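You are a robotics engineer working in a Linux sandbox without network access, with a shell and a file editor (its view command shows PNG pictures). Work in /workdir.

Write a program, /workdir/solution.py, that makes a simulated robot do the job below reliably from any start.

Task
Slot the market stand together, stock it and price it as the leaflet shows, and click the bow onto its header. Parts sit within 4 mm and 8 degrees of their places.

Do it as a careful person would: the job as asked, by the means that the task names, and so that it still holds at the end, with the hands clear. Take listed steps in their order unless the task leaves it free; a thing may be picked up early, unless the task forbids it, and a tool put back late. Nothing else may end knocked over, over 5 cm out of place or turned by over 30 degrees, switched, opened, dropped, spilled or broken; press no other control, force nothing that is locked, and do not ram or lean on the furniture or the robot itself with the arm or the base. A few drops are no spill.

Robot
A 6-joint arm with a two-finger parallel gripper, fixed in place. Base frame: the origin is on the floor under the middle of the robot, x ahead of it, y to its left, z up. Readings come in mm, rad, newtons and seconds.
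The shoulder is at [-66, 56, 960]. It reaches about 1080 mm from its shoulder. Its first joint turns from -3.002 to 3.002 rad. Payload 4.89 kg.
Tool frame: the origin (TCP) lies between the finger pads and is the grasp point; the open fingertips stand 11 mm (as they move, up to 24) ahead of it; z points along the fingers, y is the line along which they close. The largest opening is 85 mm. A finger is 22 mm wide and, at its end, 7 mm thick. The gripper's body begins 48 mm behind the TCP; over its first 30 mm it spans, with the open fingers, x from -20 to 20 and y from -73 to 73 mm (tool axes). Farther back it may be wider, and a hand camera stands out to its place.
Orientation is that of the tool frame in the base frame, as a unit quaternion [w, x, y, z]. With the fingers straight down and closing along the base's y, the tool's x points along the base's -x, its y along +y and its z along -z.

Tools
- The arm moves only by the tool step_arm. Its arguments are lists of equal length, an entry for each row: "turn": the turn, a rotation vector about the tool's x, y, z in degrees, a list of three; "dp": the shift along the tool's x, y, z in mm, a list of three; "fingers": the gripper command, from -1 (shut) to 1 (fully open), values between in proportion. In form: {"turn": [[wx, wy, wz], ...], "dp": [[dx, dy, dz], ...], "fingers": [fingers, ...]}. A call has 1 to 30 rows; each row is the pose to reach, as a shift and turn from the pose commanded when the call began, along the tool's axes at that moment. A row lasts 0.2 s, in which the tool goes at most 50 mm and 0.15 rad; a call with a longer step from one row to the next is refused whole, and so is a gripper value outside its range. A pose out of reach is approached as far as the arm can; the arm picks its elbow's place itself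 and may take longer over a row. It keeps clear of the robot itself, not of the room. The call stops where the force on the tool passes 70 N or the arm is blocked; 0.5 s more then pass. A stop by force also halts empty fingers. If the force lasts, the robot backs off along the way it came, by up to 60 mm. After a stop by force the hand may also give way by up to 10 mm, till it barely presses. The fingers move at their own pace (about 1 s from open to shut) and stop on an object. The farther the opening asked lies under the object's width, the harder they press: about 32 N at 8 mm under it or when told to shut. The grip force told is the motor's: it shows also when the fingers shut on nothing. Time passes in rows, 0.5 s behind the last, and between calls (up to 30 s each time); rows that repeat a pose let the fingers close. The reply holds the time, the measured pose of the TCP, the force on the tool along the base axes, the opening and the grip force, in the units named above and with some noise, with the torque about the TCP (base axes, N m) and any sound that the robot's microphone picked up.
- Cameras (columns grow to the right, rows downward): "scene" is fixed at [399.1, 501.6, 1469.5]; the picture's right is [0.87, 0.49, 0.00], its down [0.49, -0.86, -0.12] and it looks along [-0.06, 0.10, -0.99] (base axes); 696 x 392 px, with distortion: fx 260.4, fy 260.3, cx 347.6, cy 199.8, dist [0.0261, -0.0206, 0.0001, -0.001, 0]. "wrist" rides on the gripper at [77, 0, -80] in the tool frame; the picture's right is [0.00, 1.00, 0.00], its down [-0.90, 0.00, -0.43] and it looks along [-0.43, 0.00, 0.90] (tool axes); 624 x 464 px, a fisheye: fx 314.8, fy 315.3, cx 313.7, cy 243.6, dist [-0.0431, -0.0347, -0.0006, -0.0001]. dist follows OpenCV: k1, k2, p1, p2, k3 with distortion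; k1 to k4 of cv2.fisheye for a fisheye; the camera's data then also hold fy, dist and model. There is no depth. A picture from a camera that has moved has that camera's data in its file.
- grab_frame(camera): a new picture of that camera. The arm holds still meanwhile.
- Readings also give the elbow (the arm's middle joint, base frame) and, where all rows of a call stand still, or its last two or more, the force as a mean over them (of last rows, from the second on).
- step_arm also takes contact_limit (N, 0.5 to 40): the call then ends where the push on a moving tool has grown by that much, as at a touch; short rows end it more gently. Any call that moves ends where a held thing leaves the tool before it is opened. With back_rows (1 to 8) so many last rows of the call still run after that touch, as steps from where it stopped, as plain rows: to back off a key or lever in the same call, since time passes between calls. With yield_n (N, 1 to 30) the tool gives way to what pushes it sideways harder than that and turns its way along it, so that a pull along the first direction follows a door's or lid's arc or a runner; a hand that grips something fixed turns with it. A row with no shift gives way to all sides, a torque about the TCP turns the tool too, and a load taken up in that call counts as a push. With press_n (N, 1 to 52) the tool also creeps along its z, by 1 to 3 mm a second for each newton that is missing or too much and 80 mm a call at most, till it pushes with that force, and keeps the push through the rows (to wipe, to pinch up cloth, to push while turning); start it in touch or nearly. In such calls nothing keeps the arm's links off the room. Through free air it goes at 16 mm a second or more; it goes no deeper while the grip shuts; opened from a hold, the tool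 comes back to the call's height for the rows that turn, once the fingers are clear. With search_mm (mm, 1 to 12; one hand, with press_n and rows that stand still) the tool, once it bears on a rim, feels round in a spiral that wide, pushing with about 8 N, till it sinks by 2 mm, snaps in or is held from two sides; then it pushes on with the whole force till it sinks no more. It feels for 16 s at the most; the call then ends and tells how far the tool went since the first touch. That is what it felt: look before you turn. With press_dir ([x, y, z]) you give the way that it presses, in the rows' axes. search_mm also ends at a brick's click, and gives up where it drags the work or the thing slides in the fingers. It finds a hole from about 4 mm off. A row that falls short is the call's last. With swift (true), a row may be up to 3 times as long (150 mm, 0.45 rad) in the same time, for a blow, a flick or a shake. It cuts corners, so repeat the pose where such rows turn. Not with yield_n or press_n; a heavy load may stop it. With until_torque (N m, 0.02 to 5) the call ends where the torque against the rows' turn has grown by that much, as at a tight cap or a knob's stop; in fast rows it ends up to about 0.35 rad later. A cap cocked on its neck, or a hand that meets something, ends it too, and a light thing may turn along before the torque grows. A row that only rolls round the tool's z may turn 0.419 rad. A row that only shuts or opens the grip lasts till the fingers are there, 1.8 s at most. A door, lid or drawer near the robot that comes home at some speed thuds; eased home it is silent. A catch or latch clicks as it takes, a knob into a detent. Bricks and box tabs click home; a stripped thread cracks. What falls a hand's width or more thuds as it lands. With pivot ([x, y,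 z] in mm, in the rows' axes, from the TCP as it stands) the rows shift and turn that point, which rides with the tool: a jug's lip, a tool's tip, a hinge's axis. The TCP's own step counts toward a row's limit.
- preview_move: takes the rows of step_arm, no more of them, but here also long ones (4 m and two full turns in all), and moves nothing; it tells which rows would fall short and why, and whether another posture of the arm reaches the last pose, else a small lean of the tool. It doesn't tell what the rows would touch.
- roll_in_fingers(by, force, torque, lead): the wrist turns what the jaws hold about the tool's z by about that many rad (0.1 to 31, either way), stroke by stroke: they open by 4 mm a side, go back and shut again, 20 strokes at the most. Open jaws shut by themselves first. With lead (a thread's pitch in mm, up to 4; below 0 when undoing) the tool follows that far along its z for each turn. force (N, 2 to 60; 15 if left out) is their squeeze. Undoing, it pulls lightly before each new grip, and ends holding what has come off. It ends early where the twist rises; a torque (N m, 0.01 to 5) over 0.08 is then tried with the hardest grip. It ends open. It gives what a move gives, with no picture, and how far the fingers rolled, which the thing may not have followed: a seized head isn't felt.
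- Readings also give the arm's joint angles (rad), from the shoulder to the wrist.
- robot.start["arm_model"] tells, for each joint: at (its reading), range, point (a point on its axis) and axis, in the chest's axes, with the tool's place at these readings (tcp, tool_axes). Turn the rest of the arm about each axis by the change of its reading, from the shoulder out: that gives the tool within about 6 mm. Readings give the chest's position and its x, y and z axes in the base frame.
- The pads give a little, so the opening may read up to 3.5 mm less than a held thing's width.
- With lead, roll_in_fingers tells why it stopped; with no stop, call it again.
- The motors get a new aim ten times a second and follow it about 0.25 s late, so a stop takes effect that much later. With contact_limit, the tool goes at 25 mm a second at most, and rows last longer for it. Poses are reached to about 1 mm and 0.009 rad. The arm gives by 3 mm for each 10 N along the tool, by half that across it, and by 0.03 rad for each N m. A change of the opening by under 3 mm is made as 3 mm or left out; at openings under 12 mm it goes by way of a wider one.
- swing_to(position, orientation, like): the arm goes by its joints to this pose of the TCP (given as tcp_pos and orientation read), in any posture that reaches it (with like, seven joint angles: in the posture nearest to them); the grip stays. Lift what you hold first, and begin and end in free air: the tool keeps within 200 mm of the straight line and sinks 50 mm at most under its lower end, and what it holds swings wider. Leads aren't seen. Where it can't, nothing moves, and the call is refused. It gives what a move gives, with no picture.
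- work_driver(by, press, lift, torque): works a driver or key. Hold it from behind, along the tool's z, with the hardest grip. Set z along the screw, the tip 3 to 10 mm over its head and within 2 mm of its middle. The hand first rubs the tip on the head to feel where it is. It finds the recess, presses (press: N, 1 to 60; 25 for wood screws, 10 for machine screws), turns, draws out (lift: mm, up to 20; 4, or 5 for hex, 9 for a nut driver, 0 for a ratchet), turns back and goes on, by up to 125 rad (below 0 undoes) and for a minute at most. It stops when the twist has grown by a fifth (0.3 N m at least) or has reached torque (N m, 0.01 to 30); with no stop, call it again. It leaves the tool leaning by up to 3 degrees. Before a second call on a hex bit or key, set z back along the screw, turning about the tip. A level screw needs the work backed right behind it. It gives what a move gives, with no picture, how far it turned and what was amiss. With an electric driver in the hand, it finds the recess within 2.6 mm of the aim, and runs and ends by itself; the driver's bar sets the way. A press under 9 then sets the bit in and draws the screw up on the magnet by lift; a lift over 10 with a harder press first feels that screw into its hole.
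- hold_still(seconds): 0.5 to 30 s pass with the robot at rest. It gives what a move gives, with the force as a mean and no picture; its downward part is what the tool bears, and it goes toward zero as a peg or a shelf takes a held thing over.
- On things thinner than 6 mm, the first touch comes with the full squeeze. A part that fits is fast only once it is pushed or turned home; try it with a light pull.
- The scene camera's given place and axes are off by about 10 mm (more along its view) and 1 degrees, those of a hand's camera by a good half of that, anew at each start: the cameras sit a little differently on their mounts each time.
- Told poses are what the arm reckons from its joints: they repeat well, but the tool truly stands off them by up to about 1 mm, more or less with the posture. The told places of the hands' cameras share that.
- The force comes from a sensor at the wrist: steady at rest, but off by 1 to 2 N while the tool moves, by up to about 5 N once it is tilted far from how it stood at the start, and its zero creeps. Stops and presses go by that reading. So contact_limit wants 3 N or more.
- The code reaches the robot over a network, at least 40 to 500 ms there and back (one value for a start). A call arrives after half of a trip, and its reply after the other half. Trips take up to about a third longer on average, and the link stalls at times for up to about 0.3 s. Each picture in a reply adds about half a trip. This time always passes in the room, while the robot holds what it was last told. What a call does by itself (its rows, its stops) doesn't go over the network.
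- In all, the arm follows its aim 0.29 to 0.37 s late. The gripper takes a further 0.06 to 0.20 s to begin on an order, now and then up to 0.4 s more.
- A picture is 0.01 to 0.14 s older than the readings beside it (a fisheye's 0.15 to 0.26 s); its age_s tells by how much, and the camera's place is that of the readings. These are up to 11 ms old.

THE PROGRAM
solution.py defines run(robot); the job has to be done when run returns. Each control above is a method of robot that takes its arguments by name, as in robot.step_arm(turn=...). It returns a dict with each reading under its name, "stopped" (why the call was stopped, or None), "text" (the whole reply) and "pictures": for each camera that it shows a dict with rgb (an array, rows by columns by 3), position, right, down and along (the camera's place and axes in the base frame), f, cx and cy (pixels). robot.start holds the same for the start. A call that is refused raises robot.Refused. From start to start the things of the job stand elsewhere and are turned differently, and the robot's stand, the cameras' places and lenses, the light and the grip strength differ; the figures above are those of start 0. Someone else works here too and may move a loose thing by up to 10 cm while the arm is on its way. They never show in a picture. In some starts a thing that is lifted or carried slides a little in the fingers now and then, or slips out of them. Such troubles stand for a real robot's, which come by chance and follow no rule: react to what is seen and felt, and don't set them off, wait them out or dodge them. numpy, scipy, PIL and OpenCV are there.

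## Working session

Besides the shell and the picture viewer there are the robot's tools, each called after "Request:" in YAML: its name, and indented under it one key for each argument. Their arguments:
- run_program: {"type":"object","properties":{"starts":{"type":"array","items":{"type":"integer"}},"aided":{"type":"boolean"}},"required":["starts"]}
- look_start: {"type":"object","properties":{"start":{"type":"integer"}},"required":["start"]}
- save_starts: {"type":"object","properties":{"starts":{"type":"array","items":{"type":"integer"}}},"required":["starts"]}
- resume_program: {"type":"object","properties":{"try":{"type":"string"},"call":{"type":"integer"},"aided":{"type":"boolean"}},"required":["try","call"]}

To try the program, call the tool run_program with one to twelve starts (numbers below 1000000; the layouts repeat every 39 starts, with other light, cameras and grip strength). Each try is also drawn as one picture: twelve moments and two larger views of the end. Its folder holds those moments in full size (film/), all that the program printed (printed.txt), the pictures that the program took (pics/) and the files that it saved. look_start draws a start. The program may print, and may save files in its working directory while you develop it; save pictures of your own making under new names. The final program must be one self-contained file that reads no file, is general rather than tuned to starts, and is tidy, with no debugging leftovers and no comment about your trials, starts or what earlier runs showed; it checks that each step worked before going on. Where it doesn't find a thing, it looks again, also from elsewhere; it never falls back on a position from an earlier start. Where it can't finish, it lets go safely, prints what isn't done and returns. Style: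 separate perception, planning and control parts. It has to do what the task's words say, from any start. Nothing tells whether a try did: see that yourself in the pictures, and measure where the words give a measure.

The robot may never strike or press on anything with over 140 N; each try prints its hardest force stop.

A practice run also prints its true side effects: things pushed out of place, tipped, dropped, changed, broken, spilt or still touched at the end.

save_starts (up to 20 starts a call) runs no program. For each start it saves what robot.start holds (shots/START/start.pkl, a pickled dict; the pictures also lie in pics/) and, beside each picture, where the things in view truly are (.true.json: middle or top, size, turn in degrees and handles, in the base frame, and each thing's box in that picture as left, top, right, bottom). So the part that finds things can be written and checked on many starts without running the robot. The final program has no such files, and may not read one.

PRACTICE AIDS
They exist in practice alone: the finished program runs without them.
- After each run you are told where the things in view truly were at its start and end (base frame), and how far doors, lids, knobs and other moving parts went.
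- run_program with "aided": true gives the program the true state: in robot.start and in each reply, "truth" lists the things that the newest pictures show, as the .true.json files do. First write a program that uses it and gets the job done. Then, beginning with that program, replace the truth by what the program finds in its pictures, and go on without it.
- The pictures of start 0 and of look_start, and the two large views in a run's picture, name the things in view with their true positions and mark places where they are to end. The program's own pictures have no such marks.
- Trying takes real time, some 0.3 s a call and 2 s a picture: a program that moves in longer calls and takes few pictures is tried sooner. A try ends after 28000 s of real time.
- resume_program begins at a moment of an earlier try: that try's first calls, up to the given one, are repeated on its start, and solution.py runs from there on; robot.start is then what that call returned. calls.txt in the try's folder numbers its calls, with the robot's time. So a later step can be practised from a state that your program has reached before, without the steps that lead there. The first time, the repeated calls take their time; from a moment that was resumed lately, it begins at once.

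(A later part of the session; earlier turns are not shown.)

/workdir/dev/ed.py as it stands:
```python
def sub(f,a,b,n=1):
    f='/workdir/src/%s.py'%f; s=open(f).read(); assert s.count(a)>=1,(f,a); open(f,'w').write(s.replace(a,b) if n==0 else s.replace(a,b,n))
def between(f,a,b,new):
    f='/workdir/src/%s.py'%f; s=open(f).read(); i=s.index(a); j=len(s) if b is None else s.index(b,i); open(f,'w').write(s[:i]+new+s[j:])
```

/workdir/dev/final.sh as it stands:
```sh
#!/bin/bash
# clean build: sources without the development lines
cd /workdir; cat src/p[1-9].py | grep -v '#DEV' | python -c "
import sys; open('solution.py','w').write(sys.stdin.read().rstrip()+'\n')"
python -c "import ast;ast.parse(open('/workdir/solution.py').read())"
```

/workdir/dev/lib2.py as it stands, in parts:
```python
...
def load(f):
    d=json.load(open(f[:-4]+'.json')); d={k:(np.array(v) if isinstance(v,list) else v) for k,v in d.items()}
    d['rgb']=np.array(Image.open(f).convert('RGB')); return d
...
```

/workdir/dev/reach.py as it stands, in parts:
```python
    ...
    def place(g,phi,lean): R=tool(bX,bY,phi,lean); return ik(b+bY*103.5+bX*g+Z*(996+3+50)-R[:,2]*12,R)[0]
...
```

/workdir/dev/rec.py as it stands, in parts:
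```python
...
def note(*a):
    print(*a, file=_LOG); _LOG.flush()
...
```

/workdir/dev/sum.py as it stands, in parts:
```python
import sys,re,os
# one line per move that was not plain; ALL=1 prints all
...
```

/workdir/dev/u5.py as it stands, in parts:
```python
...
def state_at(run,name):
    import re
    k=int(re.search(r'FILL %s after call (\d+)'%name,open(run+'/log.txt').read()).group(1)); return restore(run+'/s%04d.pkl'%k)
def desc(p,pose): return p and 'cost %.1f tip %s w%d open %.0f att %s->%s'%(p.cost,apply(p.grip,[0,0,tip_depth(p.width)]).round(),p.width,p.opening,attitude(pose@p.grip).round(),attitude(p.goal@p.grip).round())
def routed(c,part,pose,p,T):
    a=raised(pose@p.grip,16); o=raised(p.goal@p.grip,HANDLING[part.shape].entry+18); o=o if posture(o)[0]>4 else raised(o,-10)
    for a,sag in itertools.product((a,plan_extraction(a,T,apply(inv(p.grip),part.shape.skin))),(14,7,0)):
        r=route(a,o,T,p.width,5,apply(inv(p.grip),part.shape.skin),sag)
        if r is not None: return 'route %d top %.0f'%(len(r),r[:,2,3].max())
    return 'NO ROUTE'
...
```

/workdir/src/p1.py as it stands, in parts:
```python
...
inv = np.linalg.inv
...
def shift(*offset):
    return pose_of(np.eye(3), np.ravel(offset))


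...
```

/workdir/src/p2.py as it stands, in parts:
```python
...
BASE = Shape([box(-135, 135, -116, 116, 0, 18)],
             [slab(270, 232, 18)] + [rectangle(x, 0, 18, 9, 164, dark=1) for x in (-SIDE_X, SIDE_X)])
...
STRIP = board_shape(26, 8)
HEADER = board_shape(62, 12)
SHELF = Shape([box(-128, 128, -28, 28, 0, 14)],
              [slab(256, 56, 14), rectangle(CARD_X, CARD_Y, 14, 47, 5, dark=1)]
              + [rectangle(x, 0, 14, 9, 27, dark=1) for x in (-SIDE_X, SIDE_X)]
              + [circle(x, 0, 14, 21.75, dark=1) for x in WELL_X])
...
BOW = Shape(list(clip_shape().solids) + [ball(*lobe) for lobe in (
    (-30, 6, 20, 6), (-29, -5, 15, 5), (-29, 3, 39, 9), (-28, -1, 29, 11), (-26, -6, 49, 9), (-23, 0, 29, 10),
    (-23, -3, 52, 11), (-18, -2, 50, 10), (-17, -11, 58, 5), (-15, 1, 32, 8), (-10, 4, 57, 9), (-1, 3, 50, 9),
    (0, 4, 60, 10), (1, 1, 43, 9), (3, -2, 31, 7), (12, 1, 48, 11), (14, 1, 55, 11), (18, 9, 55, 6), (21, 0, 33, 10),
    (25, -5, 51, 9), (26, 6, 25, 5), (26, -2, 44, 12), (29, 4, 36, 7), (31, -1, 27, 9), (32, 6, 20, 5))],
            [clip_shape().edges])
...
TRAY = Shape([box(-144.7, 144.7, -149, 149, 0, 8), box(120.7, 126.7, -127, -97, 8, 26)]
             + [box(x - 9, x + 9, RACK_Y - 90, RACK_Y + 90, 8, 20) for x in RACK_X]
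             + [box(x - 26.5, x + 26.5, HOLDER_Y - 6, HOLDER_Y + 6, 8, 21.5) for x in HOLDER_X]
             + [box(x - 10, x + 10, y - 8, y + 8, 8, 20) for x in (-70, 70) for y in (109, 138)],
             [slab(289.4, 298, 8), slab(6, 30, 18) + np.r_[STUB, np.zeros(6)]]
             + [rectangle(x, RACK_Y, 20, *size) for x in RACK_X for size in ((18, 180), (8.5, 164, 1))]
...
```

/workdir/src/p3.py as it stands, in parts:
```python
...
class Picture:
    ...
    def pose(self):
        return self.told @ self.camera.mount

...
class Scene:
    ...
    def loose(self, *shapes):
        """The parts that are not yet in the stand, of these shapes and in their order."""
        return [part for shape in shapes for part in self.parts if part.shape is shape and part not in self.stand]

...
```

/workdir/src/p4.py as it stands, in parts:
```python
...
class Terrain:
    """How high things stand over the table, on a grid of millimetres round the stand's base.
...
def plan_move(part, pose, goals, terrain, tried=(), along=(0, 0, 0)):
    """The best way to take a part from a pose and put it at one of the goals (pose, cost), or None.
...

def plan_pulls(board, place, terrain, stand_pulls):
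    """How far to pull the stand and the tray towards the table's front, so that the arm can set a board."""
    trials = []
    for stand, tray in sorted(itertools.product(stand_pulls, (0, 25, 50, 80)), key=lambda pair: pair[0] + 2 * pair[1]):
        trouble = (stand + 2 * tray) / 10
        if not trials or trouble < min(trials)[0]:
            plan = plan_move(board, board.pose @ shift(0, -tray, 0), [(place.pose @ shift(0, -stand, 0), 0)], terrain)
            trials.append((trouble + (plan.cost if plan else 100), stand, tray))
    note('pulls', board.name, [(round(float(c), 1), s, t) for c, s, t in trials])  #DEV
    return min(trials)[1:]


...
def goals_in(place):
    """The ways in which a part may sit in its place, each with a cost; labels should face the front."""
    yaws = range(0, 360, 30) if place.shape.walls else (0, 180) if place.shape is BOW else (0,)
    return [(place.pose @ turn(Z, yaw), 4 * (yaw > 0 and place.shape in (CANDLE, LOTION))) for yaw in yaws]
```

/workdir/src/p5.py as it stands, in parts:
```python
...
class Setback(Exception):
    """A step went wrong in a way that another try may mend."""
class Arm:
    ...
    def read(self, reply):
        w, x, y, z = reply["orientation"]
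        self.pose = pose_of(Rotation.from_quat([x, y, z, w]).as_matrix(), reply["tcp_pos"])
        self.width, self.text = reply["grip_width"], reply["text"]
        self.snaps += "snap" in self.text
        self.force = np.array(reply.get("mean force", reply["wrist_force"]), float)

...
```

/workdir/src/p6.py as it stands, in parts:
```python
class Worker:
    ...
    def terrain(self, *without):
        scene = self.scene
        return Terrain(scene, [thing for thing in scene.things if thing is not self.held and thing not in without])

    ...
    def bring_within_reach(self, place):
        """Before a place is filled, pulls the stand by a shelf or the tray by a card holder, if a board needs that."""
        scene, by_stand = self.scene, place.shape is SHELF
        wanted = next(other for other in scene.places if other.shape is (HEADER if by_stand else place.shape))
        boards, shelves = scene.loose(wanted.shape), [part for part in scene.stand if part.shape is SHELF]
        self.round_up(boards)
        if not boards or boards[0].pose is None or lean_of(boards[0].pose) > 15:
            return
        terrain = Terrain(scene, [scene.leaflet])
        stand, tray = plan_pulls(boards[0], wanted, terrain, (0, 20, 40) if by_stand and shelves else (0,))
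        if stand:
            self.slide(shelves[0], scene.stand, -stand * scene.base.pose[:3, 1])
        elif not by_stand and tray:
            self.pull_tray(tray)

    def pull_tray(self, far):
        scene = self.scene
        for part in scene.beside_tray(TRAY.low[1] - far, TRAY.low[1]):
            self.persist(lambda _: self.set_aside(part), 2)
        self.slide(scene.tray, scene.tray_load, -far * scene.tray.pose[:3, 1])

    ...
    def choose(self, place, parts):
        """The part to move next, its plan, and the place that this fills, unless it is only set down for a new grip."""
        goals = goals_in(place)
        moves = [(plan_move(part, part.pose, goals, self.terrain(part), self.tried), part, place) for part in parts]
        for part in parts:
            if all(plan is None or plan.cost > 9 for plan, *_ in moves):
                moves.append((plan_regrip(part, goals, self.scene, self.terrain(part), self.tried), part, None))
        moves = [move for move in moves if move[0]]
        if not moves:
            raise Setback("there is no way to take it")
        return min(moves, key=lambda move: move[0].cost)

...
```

```bash
cd /workdir && cat > dev/u10.py <<'E'
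import sys
sys.argv=sys.argv[:1]
exec(open('/workdir/dev/u5.py').read())
run='runs/060_start7402'
c=state_at(run,'header'); part=c.loose(HEADER)[0]; place=next(p for p in c.places if p.shape is HEADER)
bow=c.loose(BOW)[0]; bp=next(p for p in c.places if p.shape is BOW)
print(part.pose[:3,3],place.pose[:3,3],c.tray.pose[:3,3],c.base.pose[:3,3],[p.pose[:3,3] for p in c.places if p.shape is SHELF])
T=Terrain(c,[c.leaflet])
for tray in (50,75,105):
  for st in (0,-4,-5,-6,-8,-10):
    t=time.time(); p=plan_move(part,part.pose@shift(0,-tray,0),[(place.pose@shift(0,-st,0),0)],T)
    q=plan_move(bow,shift(-tray*c.tray.pose[:3,1])@bow.pose,[(shift(-st*c.base.pose[:3,1])@g,k) for g,k in goals_in(bp)],T)
    print(tray,st,desc(p,part.pose),'| bow',desc(q,bow.pose))
E
time python3 dev/u10.py; python3 - <<'E'
import json,glob,re
fs=sorted(glob.glob('/workdir/runs/069_start400171/pics/*wrist.json'),key=lambda f:int(re.findall(r'(\d+)_wrist',f)[0]))
for f in fs[-16:]: print(f[-16:],[round(x) for x in json.load(open(f))['position']])
E
ls shots | wc -l
```

```text
[831.4 574.  768. ] [556.5 721.  961.5] [735.3 475.9 760. ] [482.2 649.3 760. ] [array([435.6, 605.3, 808. ]), array([480.1, 648. , 843. ]), array([524.6, 690.7, 878. ])]
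50 0 cost 7.0 tip [-65.   0.  38.] w6 open 30 att [-5. 35. 82.]->[  7.  34. 102.] | bow cost 19.3 tip [ 0. -9. 29.] w64 open 85 att [ 0. -0. 64.]->[ 89. -14.   9.]
50 -4 None | bow cost 19.3 tip [ 0. -9. 29.] w64 open 85 att [ 0. -0. 64.]->[ 89. -14.   9.]
50 -5 None | bow cost 19.3 tip [ 0. -9. 29.] w64 open 85 att [ 0. -0. 64.]->[ 89. -14.   9.]
50 -6 None | bow cost 19.3 tip [ 0. -9. 29.] w64 open 85 att [ 0. -0. 64.]->[ 89. -14.   9.]
50 -8 None | bow cost 19.3 tip [ 0. -9. 29.] w64 open 85 att [ 0. -0. 64.]->[ 89. -14.   9.]
50 -10 None | bow cost 19.3 tip [ 0. -9. 29.] w64 open 85 att [ 0. -0. 64.]->[ 89. -14.   9.]
75 0 cost 4.4 tip [-25.   0.  38.] w6 open 25 att [-6. 34. 80.]->[  6.  35. 100.] | bow cost 20.8 tip [ 0. -9. 29.] w64 open 85 att [ 0. -0. 64.]->[ 89. -14.   9.]
75 -4 cost 5.4 tip [-26.   0.  38.] w6 open 30 att [-7. 39. 80.]->[  7.  39. 100.] | bow cost 20.8 tip [ 0. -9. 29.] w64 open 85 att [ 0. -0. 64.]->[ 89. -14.   9.]
75 -5 cost 5.4 tip [-46.   0.  38.] w6 open 25 att [-6. 39. 81.]->[  7.  39. 101.] | bow cost 20.8 tip [ 0. -9. 29.] w64 open 85 att [ 0. -0. 64.]->[ 89. -14.   9.]
75 -6 cost 5.5 tip [-46.   0.  38.] w6 open 25 att [-6. 39. 81.]->[  7.  39. 101.] | bow cost 20.8 tip [ 0. -9. 29.] w64 open 85 att [ 0. -0. 64.]->[ 89. -14.   9.]
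75 -8 cost 5.7 tip [-6.  0. 38.] w6 open 30 att [-8. 39. 78.]->[ 6. 40. 98.] | bow cost 20.8 tip [ 0. -9. 29.] w64 open 85 att [ 0. -0. 64.]->[ 89. -14.   9.]
75 -10 cost 6.3 tip [-26.   0.  39.] w6 open 30 att [-8. 44. 80.]->[ 7. 44. 99.] | bow cost 20.8 tip [ 0. -9. 29.] w64 open 85 att [ 0. -0. 64.]->[ 89. -14.   9.]
105 0 cost 3.3 tip [-5.  0. 38.] w6 open 20 att [-7. 34. 79.]->[ 5. 35. 98.] | bow cost 20.8 tip [ 0. -9. 29.] w64 open 85 att [ 0. -0. 64.]->[ 89. -14.   9.]
105 -4 cost 3.8 tip [-6.  0. 38.] w6 open 20 att [-8. 39. 78.]->[ 6. 40. 98.] | bow cost 20.8 tip [ 0. -9. 29.] w64 open 85 att [ 0. -0. 64.]->[ 89. -14.   9.]
105 -5 cost 3.8 tip [-6.  0. 38.] w6 open 20 att [-8. 39. 78.]->[ 6. 40. 98.] | bow cost 20.8 tip [ 0. -9. 29.] w64 open 85 att [ 0. -0. 64.]->[ 89. -14.   9.]
105 -6 cost 3.9 tip [-6.  0. 38.] w6 open 20 att [-8. 39. 78.]->[ 6. 40. 98.] | bow cost 20.8 tip [ 0. -9. 29.] w64 open 85 att [ 0. -0. 64.]->[ 89. -14.   9.]
105 -8 cost 4.1 tip [-6.  0. 38.] w6 open 20 att [-8. 39. 78.]->[ 6. 40. 98.] | bow cost 20.8 tip [ 0. -9. 29.] w64 open 85 att [ 0. -0. 64.]->[ 89. -14.   9.]
105 -10 cost 4.4 tip [-26.   0.  39.] w6 open 20 att [-8. 44. 80.]->[ 7. 44. 99.] | bow cost 20.8 tip [ 0. -9. 29.] w64 open 85 att [ 0. -0. 64.]->[ 89. -14.   9.]
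s/934_wrist.json [559, 470, 930]
s/938_wrist.json [564, 474, 905]
s/943_wrist.json [566, 474, 922]
s/954_wrist.json [524, 687, 1048]
s/966_wrist.json [491, 536, 1061]
s/971_wrist.json [597, 426, 897]
s/975_wrist.json [598, 427, 876]
s/985_wrist.json [630, 396, 1092]
s/989_wrist.json [655, 411, 1098]
s/994_wrist.json [424, 568, 1153]
s/998_wrist.json [396, 530, 1131]
/1002_wrist.json [348, 466, 1063]
/1007_wrist.json [564, 393, 896]
/1011_wrist.json [564, 393, 876]
/1021_wrist.json [681, 445, 1092]
/1025_wrist.json [704, 461, 1098]
39
real	0m2.999s
user	0m3.097s
sys	0m0.087s
```

View /workdir/runs/069_start400171/film.png

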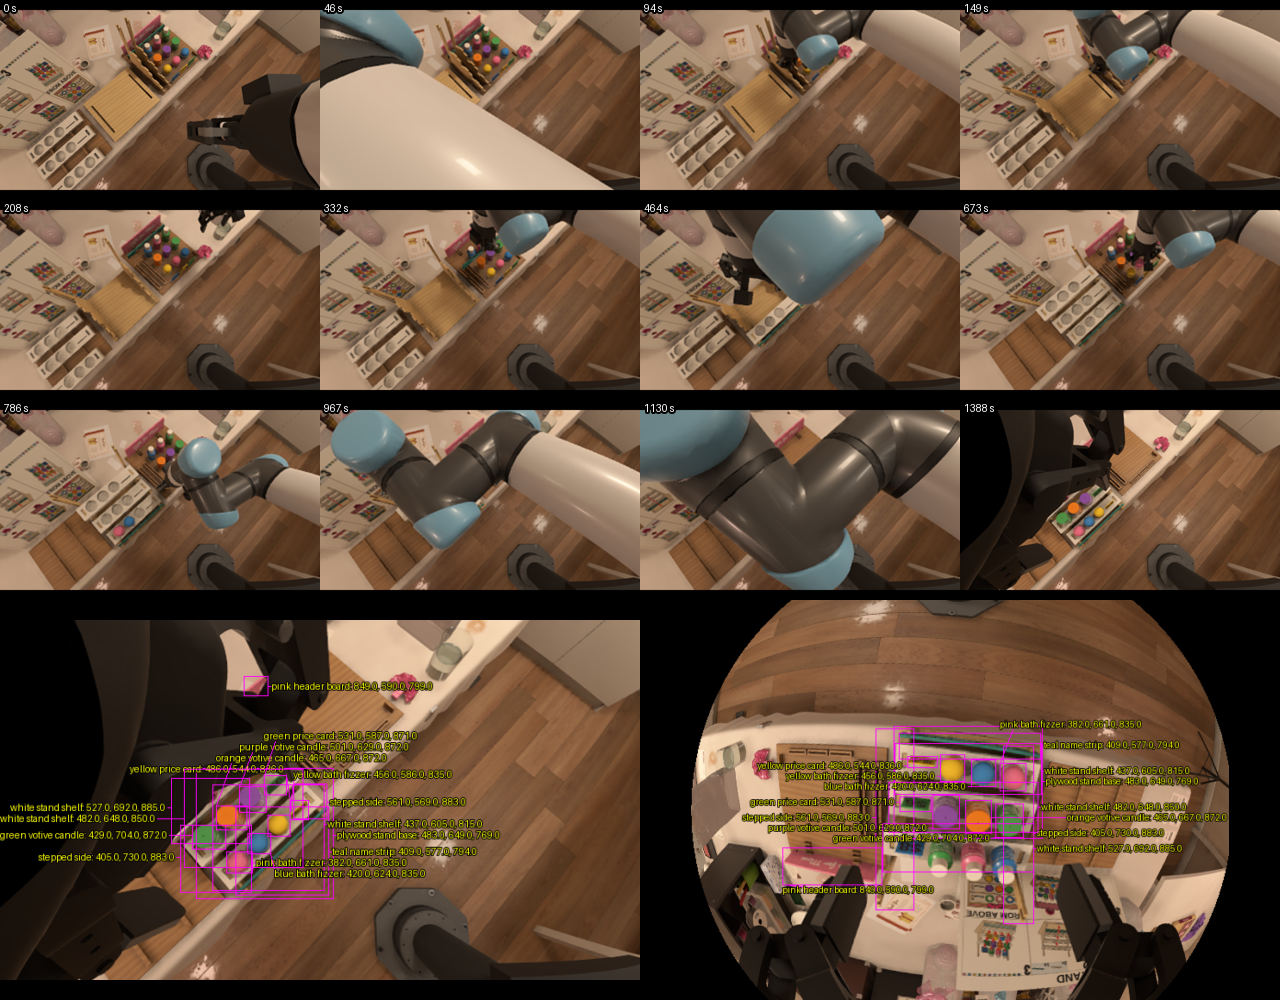

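```bash
cd /workdir && python3 - <<'E'
exec(open('/workdir/dev/ed.py').read())
sub('p4','''    """How far to pull the stand and the tray towards the table's front, so that the arm can set a board."""
''','''    """How far to pull the stand and the tray towards the table's front, so that the arm can set a board.

    As the arm gives under a pull, only most of each way is counted on.
    """
''')
sub('p4','''            plan = plan_move(board, board.pose @ shift(0, -tray, 0), [(place.pose @ shift(0, -stand, 0), 0)], terrain)
''','''            start, goal = board.pose @ shift(-0.92 * tray * Y), place.pose @ shift(-0.92 * stand * Y)
            plan = plan_move(board, start, [(goal, 0)], terrain)
''')
sub('p6','''            self.pull_tray(tray)

''','''            self.pull_tray(tray)
            if boards[0].pose is None or not plan_move(boards[0], boards[0].pose, [(wanted.pose, 0)], terrain):
                raise Setback("it is still out of reach")

''')
E
cat > dev/u11.py <<'E'
import sys,re
sys.argv=sys.argv[:1]
exec(open('/workdir/dev/u5.py').read())
QUIET=True
seen=set()
for run in sorted(glob.glob('runs/06[0-3]_*'))[::-1]:
    lay=int(run.split('start')[1])%39
    if lay in seen or not os.path.exists(run+'/log.txt'): continue
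    seen.add(lay); L=open(run+'/log.txt').read(); o=[]
    olds=[min(eval(x))[1:] for x in re.findall(r'pulls [a-z ]+ (\[.*\])',L)]
    for name,shape,sp in (('name strip',STRIP,(0,)),('middle shelf',HEADER,(0,20,40)),('header',HEADER,(0,))):
        try: c=state_at(run,name)
        except Exception as e: o.append('?'); continue
        part=c.loose(shape)[0]; place=next(p for p in c.places if p.shape is shape)
        o.append(plan_pulls(part,place,Terrain(c,[c.leaflet]),sp))
    if any(x!=(0,0) for x in o+olds): print(run[5:],lay,'old',olds,'new',o,flush=True)
print(len(seen),sorted(set(range(39))-seen))
E
sed -i 's/^import sys,re/import sys,re,os/' dev/u11.py; time python3 dev/u11.py; grep -n "def shift" -A4 src/p1.py
```

```text
063_start300174 30 old [(0, 0), (40, 0), (0, 0)] new [(0, 0), (40, 0), (0, 0)]
063_start300093 27 old [(0, 0), (40, 0), (0, 0)] new [(0, 0), (40, 0), (0, 0)]
060_start7443 33 old [(0, 0), (40, 0), (0, 0)] new [(0, 0), (40, 0), (0, 0)]
060_start7402 31 old [(0, 25), (40, 50), (0, 50)] new [(0, 25), (40, 80), (0, 50)]
060_start7316 23 old [(0, 0), (20, 0), (0, 0)] new [(0, 0), (20, 0), (0, 0)]
060_start7186 10 old [(0, 0), (20, 0), (0, 0)] new [(0, 0), (20, 0), (0, 0)]
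060_start7106 8 old [(0, 0), (40, 0), (0, 0)] new [(0, 0), (40, 0), (0, 0)]
21 [0, 1, 3, 4, 6, 11, 12, 13, 14, 15, 17, 19, 20, 22, 26, 29, 32, 38]
37:def shift(*offset):
38-    return pose_of(np.eye(3), np.ravel(offset))
39-
40-
41-def turn(axis, degrees):
real	0m8.229s
user	0m8.028s
sys	0m0.351s
```

```bash
cd /workdir && python3 - <<'E'
exec(open('/workdir/dev/ed.py').read())
sub('p4','''            trials.append((trouble + (plan.cost if plan else 100), stand, tray))
''','''            trials.append((trouble + (plan.cost if plan else 100) + 10 * poor(plan), stand, tray))
''')
sub('p4','''def plan_pulls(''','''def poor(plan):
    """Whether a plan is missing, or so awkward that a detour is worth its while."""
    return plan is None or plan.cost > 9


def plan_pulls(''')
sub('p6','''            if boards[0].pose is None or not plan_move(boards[0], boards[0].pose, [(wanted.pose, 0)], terrain):
''','''            if board.pose is None or poor(plan_move(board, board.pose, goals_in(wanted), self.terrain(board))):
''')
sub('p6','''        terrain = Terrain(scene, [scene.leaflet])
        stand, tray = plan_pulls(boards[0], wanted,''','''        board, terrain = boards[0], Terrain(scene, [scene.leaflet])
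        stand, tray = plan_pulls(board, wanted,''')
sub('p6','''all(plan is None or plan.cost > 9 for plan, *_ in moves)''','''all(poor(plan) for plan, *_ in moves)''')
E
python3 dev/u11.py
cat > dev/u10.py <<'E'
import sys
sys.argv=sys.argv[:1]
exec(open('/workdir/dev/u5.py').read())
QUIET=True
print(TRAY.low,TRAY.high,BASE.low)
for name,shape in (('name strip',STRIP),('header',HEADER)):
 for ds in (-2,0,2,4,7):
  for dt in (-3,0,3):
    c=state_at('runs/060_start7402',name); part=c.loose(shape)[0]; place=next(p for p in c.places if p.shape is shape)
    w=ds*c.base.pose[:3,1]
    for t in c.stand: t.pose=shift(w)@t.pose
    def mv(d):
        w=-d*c.tray.pose[:3,1]
        for t in list(c.tray_load): t.pose=shift(w)@t.pose
    mv(dt); o=[]
    for _ in range(2):
        s,tr=plan_pulls(part,place,Terrain(c,[c.leaflet]),(0,)); o.append(tr); mv(tr*0.95)
        T=Terrain(c,[t for t in c.things if t is not part]); p=plan_move(part,part.pose,goals_in(place),T)
        if not tr or not poor(p): break
    print(name,ds,dt,o,desc(p,part.pose),p and routed(c,part,part.pose,p,T),'front',(inv(c.base.pose)@c.tray.pose)[1,3].round())
E
time python3 dev/u10.py
```

```text
063_start300174 30 old [(0, 0), (40, 0), (0, 0)] new [(0, 0), (40, 0), (0, 0)]
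063_start300093 27 old [(0, 0), (40, 0), (0, 0)] new [(0, 0), (40, 0), (0, 0)]
060_start7443 33 old [(0, 0), (40, 0), (0, 0)] new [(0, 0), (40, 0), (0, 0)]
060_start7402 31 old [(0, 25), (40, 50), (0, 50)] new [(0, 25), (40, 80), (0, 50)]
060_start7316 23 old [(0, 0), (20, 0), (0, 0)] new [(0, 0), (20, 0), (0, 0)]
060_start7186 10 old [(0, 0), (20, 0), (0, 0)] new [(0, 0), (20, 0), (0, 0)]
060_start7106 8 old [(0, 0), (40, 0), (0, 0)] new [(0, 0), (40, 0), (0, 0)]
21 [0, 1, 3, 4, 6, 11, 12, 13, 14, 15, 17, 19, 20, 22, 26, 29, 32, 38]
[-144.7 -149.     0. ] [144.7 149.   26. ] [-135. -116.    0.]
name strip -2 -3 [25, 0] cost 10.1 tip [-8.  0. 18.] w6 open 12 att [   1.   -5. -100.]->[ -1.  -5. -79.] route 38 top 940 front 29.0
name strip -2 0 [25, 0] cost 9.7 tip [-8.  0. 18.] w6 open 12 att [   1.   -5. -100.]->[ -1.  -5. -79.] route 38 top 940 front 26.0
name strip -2 3 [25, 0] cost 9.3 tip [-8.  0. 18.] w6 open 12 att [   1.   -5. -101.]->[ -1.  -5. -79.] route 36 top 940 front 23.0
name strip 0 -3 [25, 0] cost 10.1 tip [-8.  0. 18.] w6 open 12 att [   1.   -5. -100.]->[ -1.  -5. -79.] route 38 top 940 front 27.0
name strip 0 0 [25, 0] cost 9.7 tip [-8.  0. 18.] w6 open 12 att [   1.   -5. -100.]->[ -1.  -5. -79.] route 36 top 940 front 24.0
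name strip 0 3 [25, 0] cost 9.3 tip [-8.  0. 18.] w6 open 12 att [   1.   -5. -101.]->[ -1.  -5. -79.] route 36 top 940 front 21.0
name strip 2 -3 [25, 0] cost 10.1 tip [-8.  0. 18.] w6 open 12 att [   1.   -5. -100.]->[ -1.  -5. -79.] route 37 top 940 front 25.0
name strip 2 0 [25, 0] cost 9.7 tip [-8.  0. 18.] w6 open 12 att [   1.   -5. -100.]->[ -1.  -5. -79.] route 36 top 940 front 22.0
name strip 2 3 [25, 0] cost 9.3 tip [-8.  0. 18.] w6 open 12 att [   1.   -5. -101.]->[ -1.  -5. -79.] route 36 top 940 front 19.0
name strip 4 -3 [25, 0] cost 10.1 tip [-8.  0. 18.] w6 open 12 att [   1.   -5. -100.]->[ -1.  -5. -79.] route 36 top 940 front 23.0
name strip 4 0 [25, 0] cost 9.7 tip [-8.  0. 18.] w6 open 12 att [   1.   -5. -100.]->[ -1.  -5. -79.] route 36 top 940 front 20.0
name strip 4 3 [25, 0] cost 9.3 tip [-8.  0. 18.] w6 open 12 att [   1.   -5. -101.]->[ -1.  -5. -79.] route 36 top 940 front 17.0
name strip 7 -3 [25, 0] cost 10.1 tip [-8.  0. 18.] w6 open 12 att [   1.   -5. -100.]->[ -1.  -5. -79.] route 36 top 940 front 20.0
name strip 7 0 [25, 0] cost 9.7 tip [-8.  0. 18.] w6 open 12 att [   1.   -5. -100.]->[ -1.  -5. -79.] route 36 top 940 front 17.0
name strip 7 3 [25, 0] cost 9.3 tip [-8.  0. 18.] w6 open 12 att [   1.   -5. -101.]->[ -1.  -5. -79.] route 36 top 940 front 14.0
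header -2 -3 [80] cost 4.1 tip [-4.  0. 37.] w6 open 25 att [-6. 29. 78.]->[ 4. 30. 98.] route 53 top 1072 front -8.0
header -2 0 [50] cost 6.8 tip [-65.   0.  38.] w6 open 30 att [-5. 35. 81.]->[  7.  34. 102.] route 31 top 1074 front 17.0
header -2 3 [50] cost 5.2 tip [-24.   0.  37.] w6 open 30 att [-6. 29. 79.]->[  5.  30. 100.] route 29 top 1072 front 14.0
header 0 -3 [80] cost 4.6 tip [-25.   0.  38.] w6 open 25 att [-7. 34. 79.]->[  6.  35. 100.] route 40 top 1074 front -10.0
header 0 0 [50] cost 7.0 tip [-65.   0.  38.] w6 open 30 att [-5. 35. 81.]->[  7.  34. 102.] route 31 top 1071 front 15.0
header 0 3 [50] cost 7.0 tip [-65.   0.  38.] w6 open 30 att [-5. 35. 81.]->[  7.  34. 102.] route 40 top 1071 front 12.0
header 2 -3 [80] cost 4.6 tip [-25.   0.  38.] w6 open 25 att [-7. 34. 79.]->[  6.  35. 100.] route 40 top 1071 front -12.0
header 2 0 [80] cost 4.6 tip [-25.   0.  38.] w6 open 25 att [-7. 34. 79.]->[  6.  35. 100.] route 40 top 1071 front -15.0
header 2 3 [80] cost 4.6 tip [-25.   0.  38.] w6 open 25 att [-7. 34. 79.]->[  6.  35. 100.] route 40 top 1071 front -18.0
header 4 -3 [80] cost 5.4 tip [-26.   0.  38.] w6 open 30 att [-8. 39. 79.]->[  7.  39. 100.] route 40 top 1073 front -14.0
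header 4 0 [80] cost 5.3 tip [-46.   0.  38.] w6 open 25 att [-7. 39. 80.]->[  7.  39. 101.] route 41 top 1073 front -17.0
header 4 3 [80] cost 5.2 tip [-6.  0. 38.] w6 open 30 att [-9. 39. 77.]->[ 6. 40. 98.] route 40 top 1073 front -20.0
header 7 -3 [80] cost 5.6 tip [-46.   0.  38.] w6 open 25 att [-7. 39. 80.]->[  7.  39. 101.] route 41 top 1070 front -17.0
header 7 0 [80] cost 5.6 tip [-6.  0. 38.] w6 open 30 att [-9. 39. 78.]->[ 6. 40. 98.] route 40 top 1070 front -20.0
header 7 3 [80] cost 5.6 tip [-6.  0. 38.] w6 open 30 att [-9. 39. 77.]->[ 6. 40. 98.] route 40 top 1070 front -23.0
real	1m5.919s
user	1m5.387s
sys	0m0.324s
```

```bash
cd /workdir && cp solution.py /workdir/dev/solution_069.py && bash dev/final.sh && cp -r src src_bak_070 && awk 'length>120' solution.py | wc -l; grep -c "note(\|DEV" solution.py; diff dev/solution_069.py solution.py; python3 -m pyflakes solution.py 2>&1 | head
```

```text
0
0
1394a1395,1399
> def poor(plan):
>     """Whether a plan is missing, or so awkward that a detour is worth its while."""
>     return plan is None or plan.cost > 9
> 
> 
1396c1401,1404
<     """How far to pull the stand and the tray towards the table's front, so that the arm can set a board."""
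---
>     """How far to pull the stand and the tray towards the table's front, so that the arm can set a board.
> 
>     As the arm gives under a pull, only most of each way is counted on.
>     """
1401,1402c1409,1411
<             plan = plan_move(board, board.pose @ shift(0, -tray, 0), [(place.pose @ shift(0, -stand, 0), 0)], terrain)
<             trials.append((trouble + (plan.cost if plan else 100), stand, tray))
---
>             start, goal = board.pose @ shift(-0.92 * tray * Y), place.pose @ shift(-0.92 * stand * Y)
>             plan = plan_move(board, start, [(goal, 0)], terrain)
>             trials.append((trouble + (plan.cost if plan else 100) + 10 * poor(plan), stand, tray))
2024,2025c2033,2034
<         terrain = Terrain(scene, [scene.leaflet])
<         stand, tray = plan_pulls(boards[0], wanted, terrain, (0, 20, 40) if by_stand and shelves else (0,))
---
>         board, terrain = boards[0], Terrain(scene, [scene.leaflet])
>         stand, tray = plan_pulls(board, wanted, terrain, (0, 20, 40) if by_stand and shelves else (0,))
2029a2039,2040
>             if board.pose is None or poor(plan_move(board, board.pose, goals_in(wanted), self.terrain(board))):
>                 raise Setback("it is still out of reach")
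2109c2120
<             if all(plan is None or plan.cost > 9 for plan, *_ in moves):
---
>             if all(poor(plan) for plan, *_ in moves):
python3.13: No module named pyflakes
```

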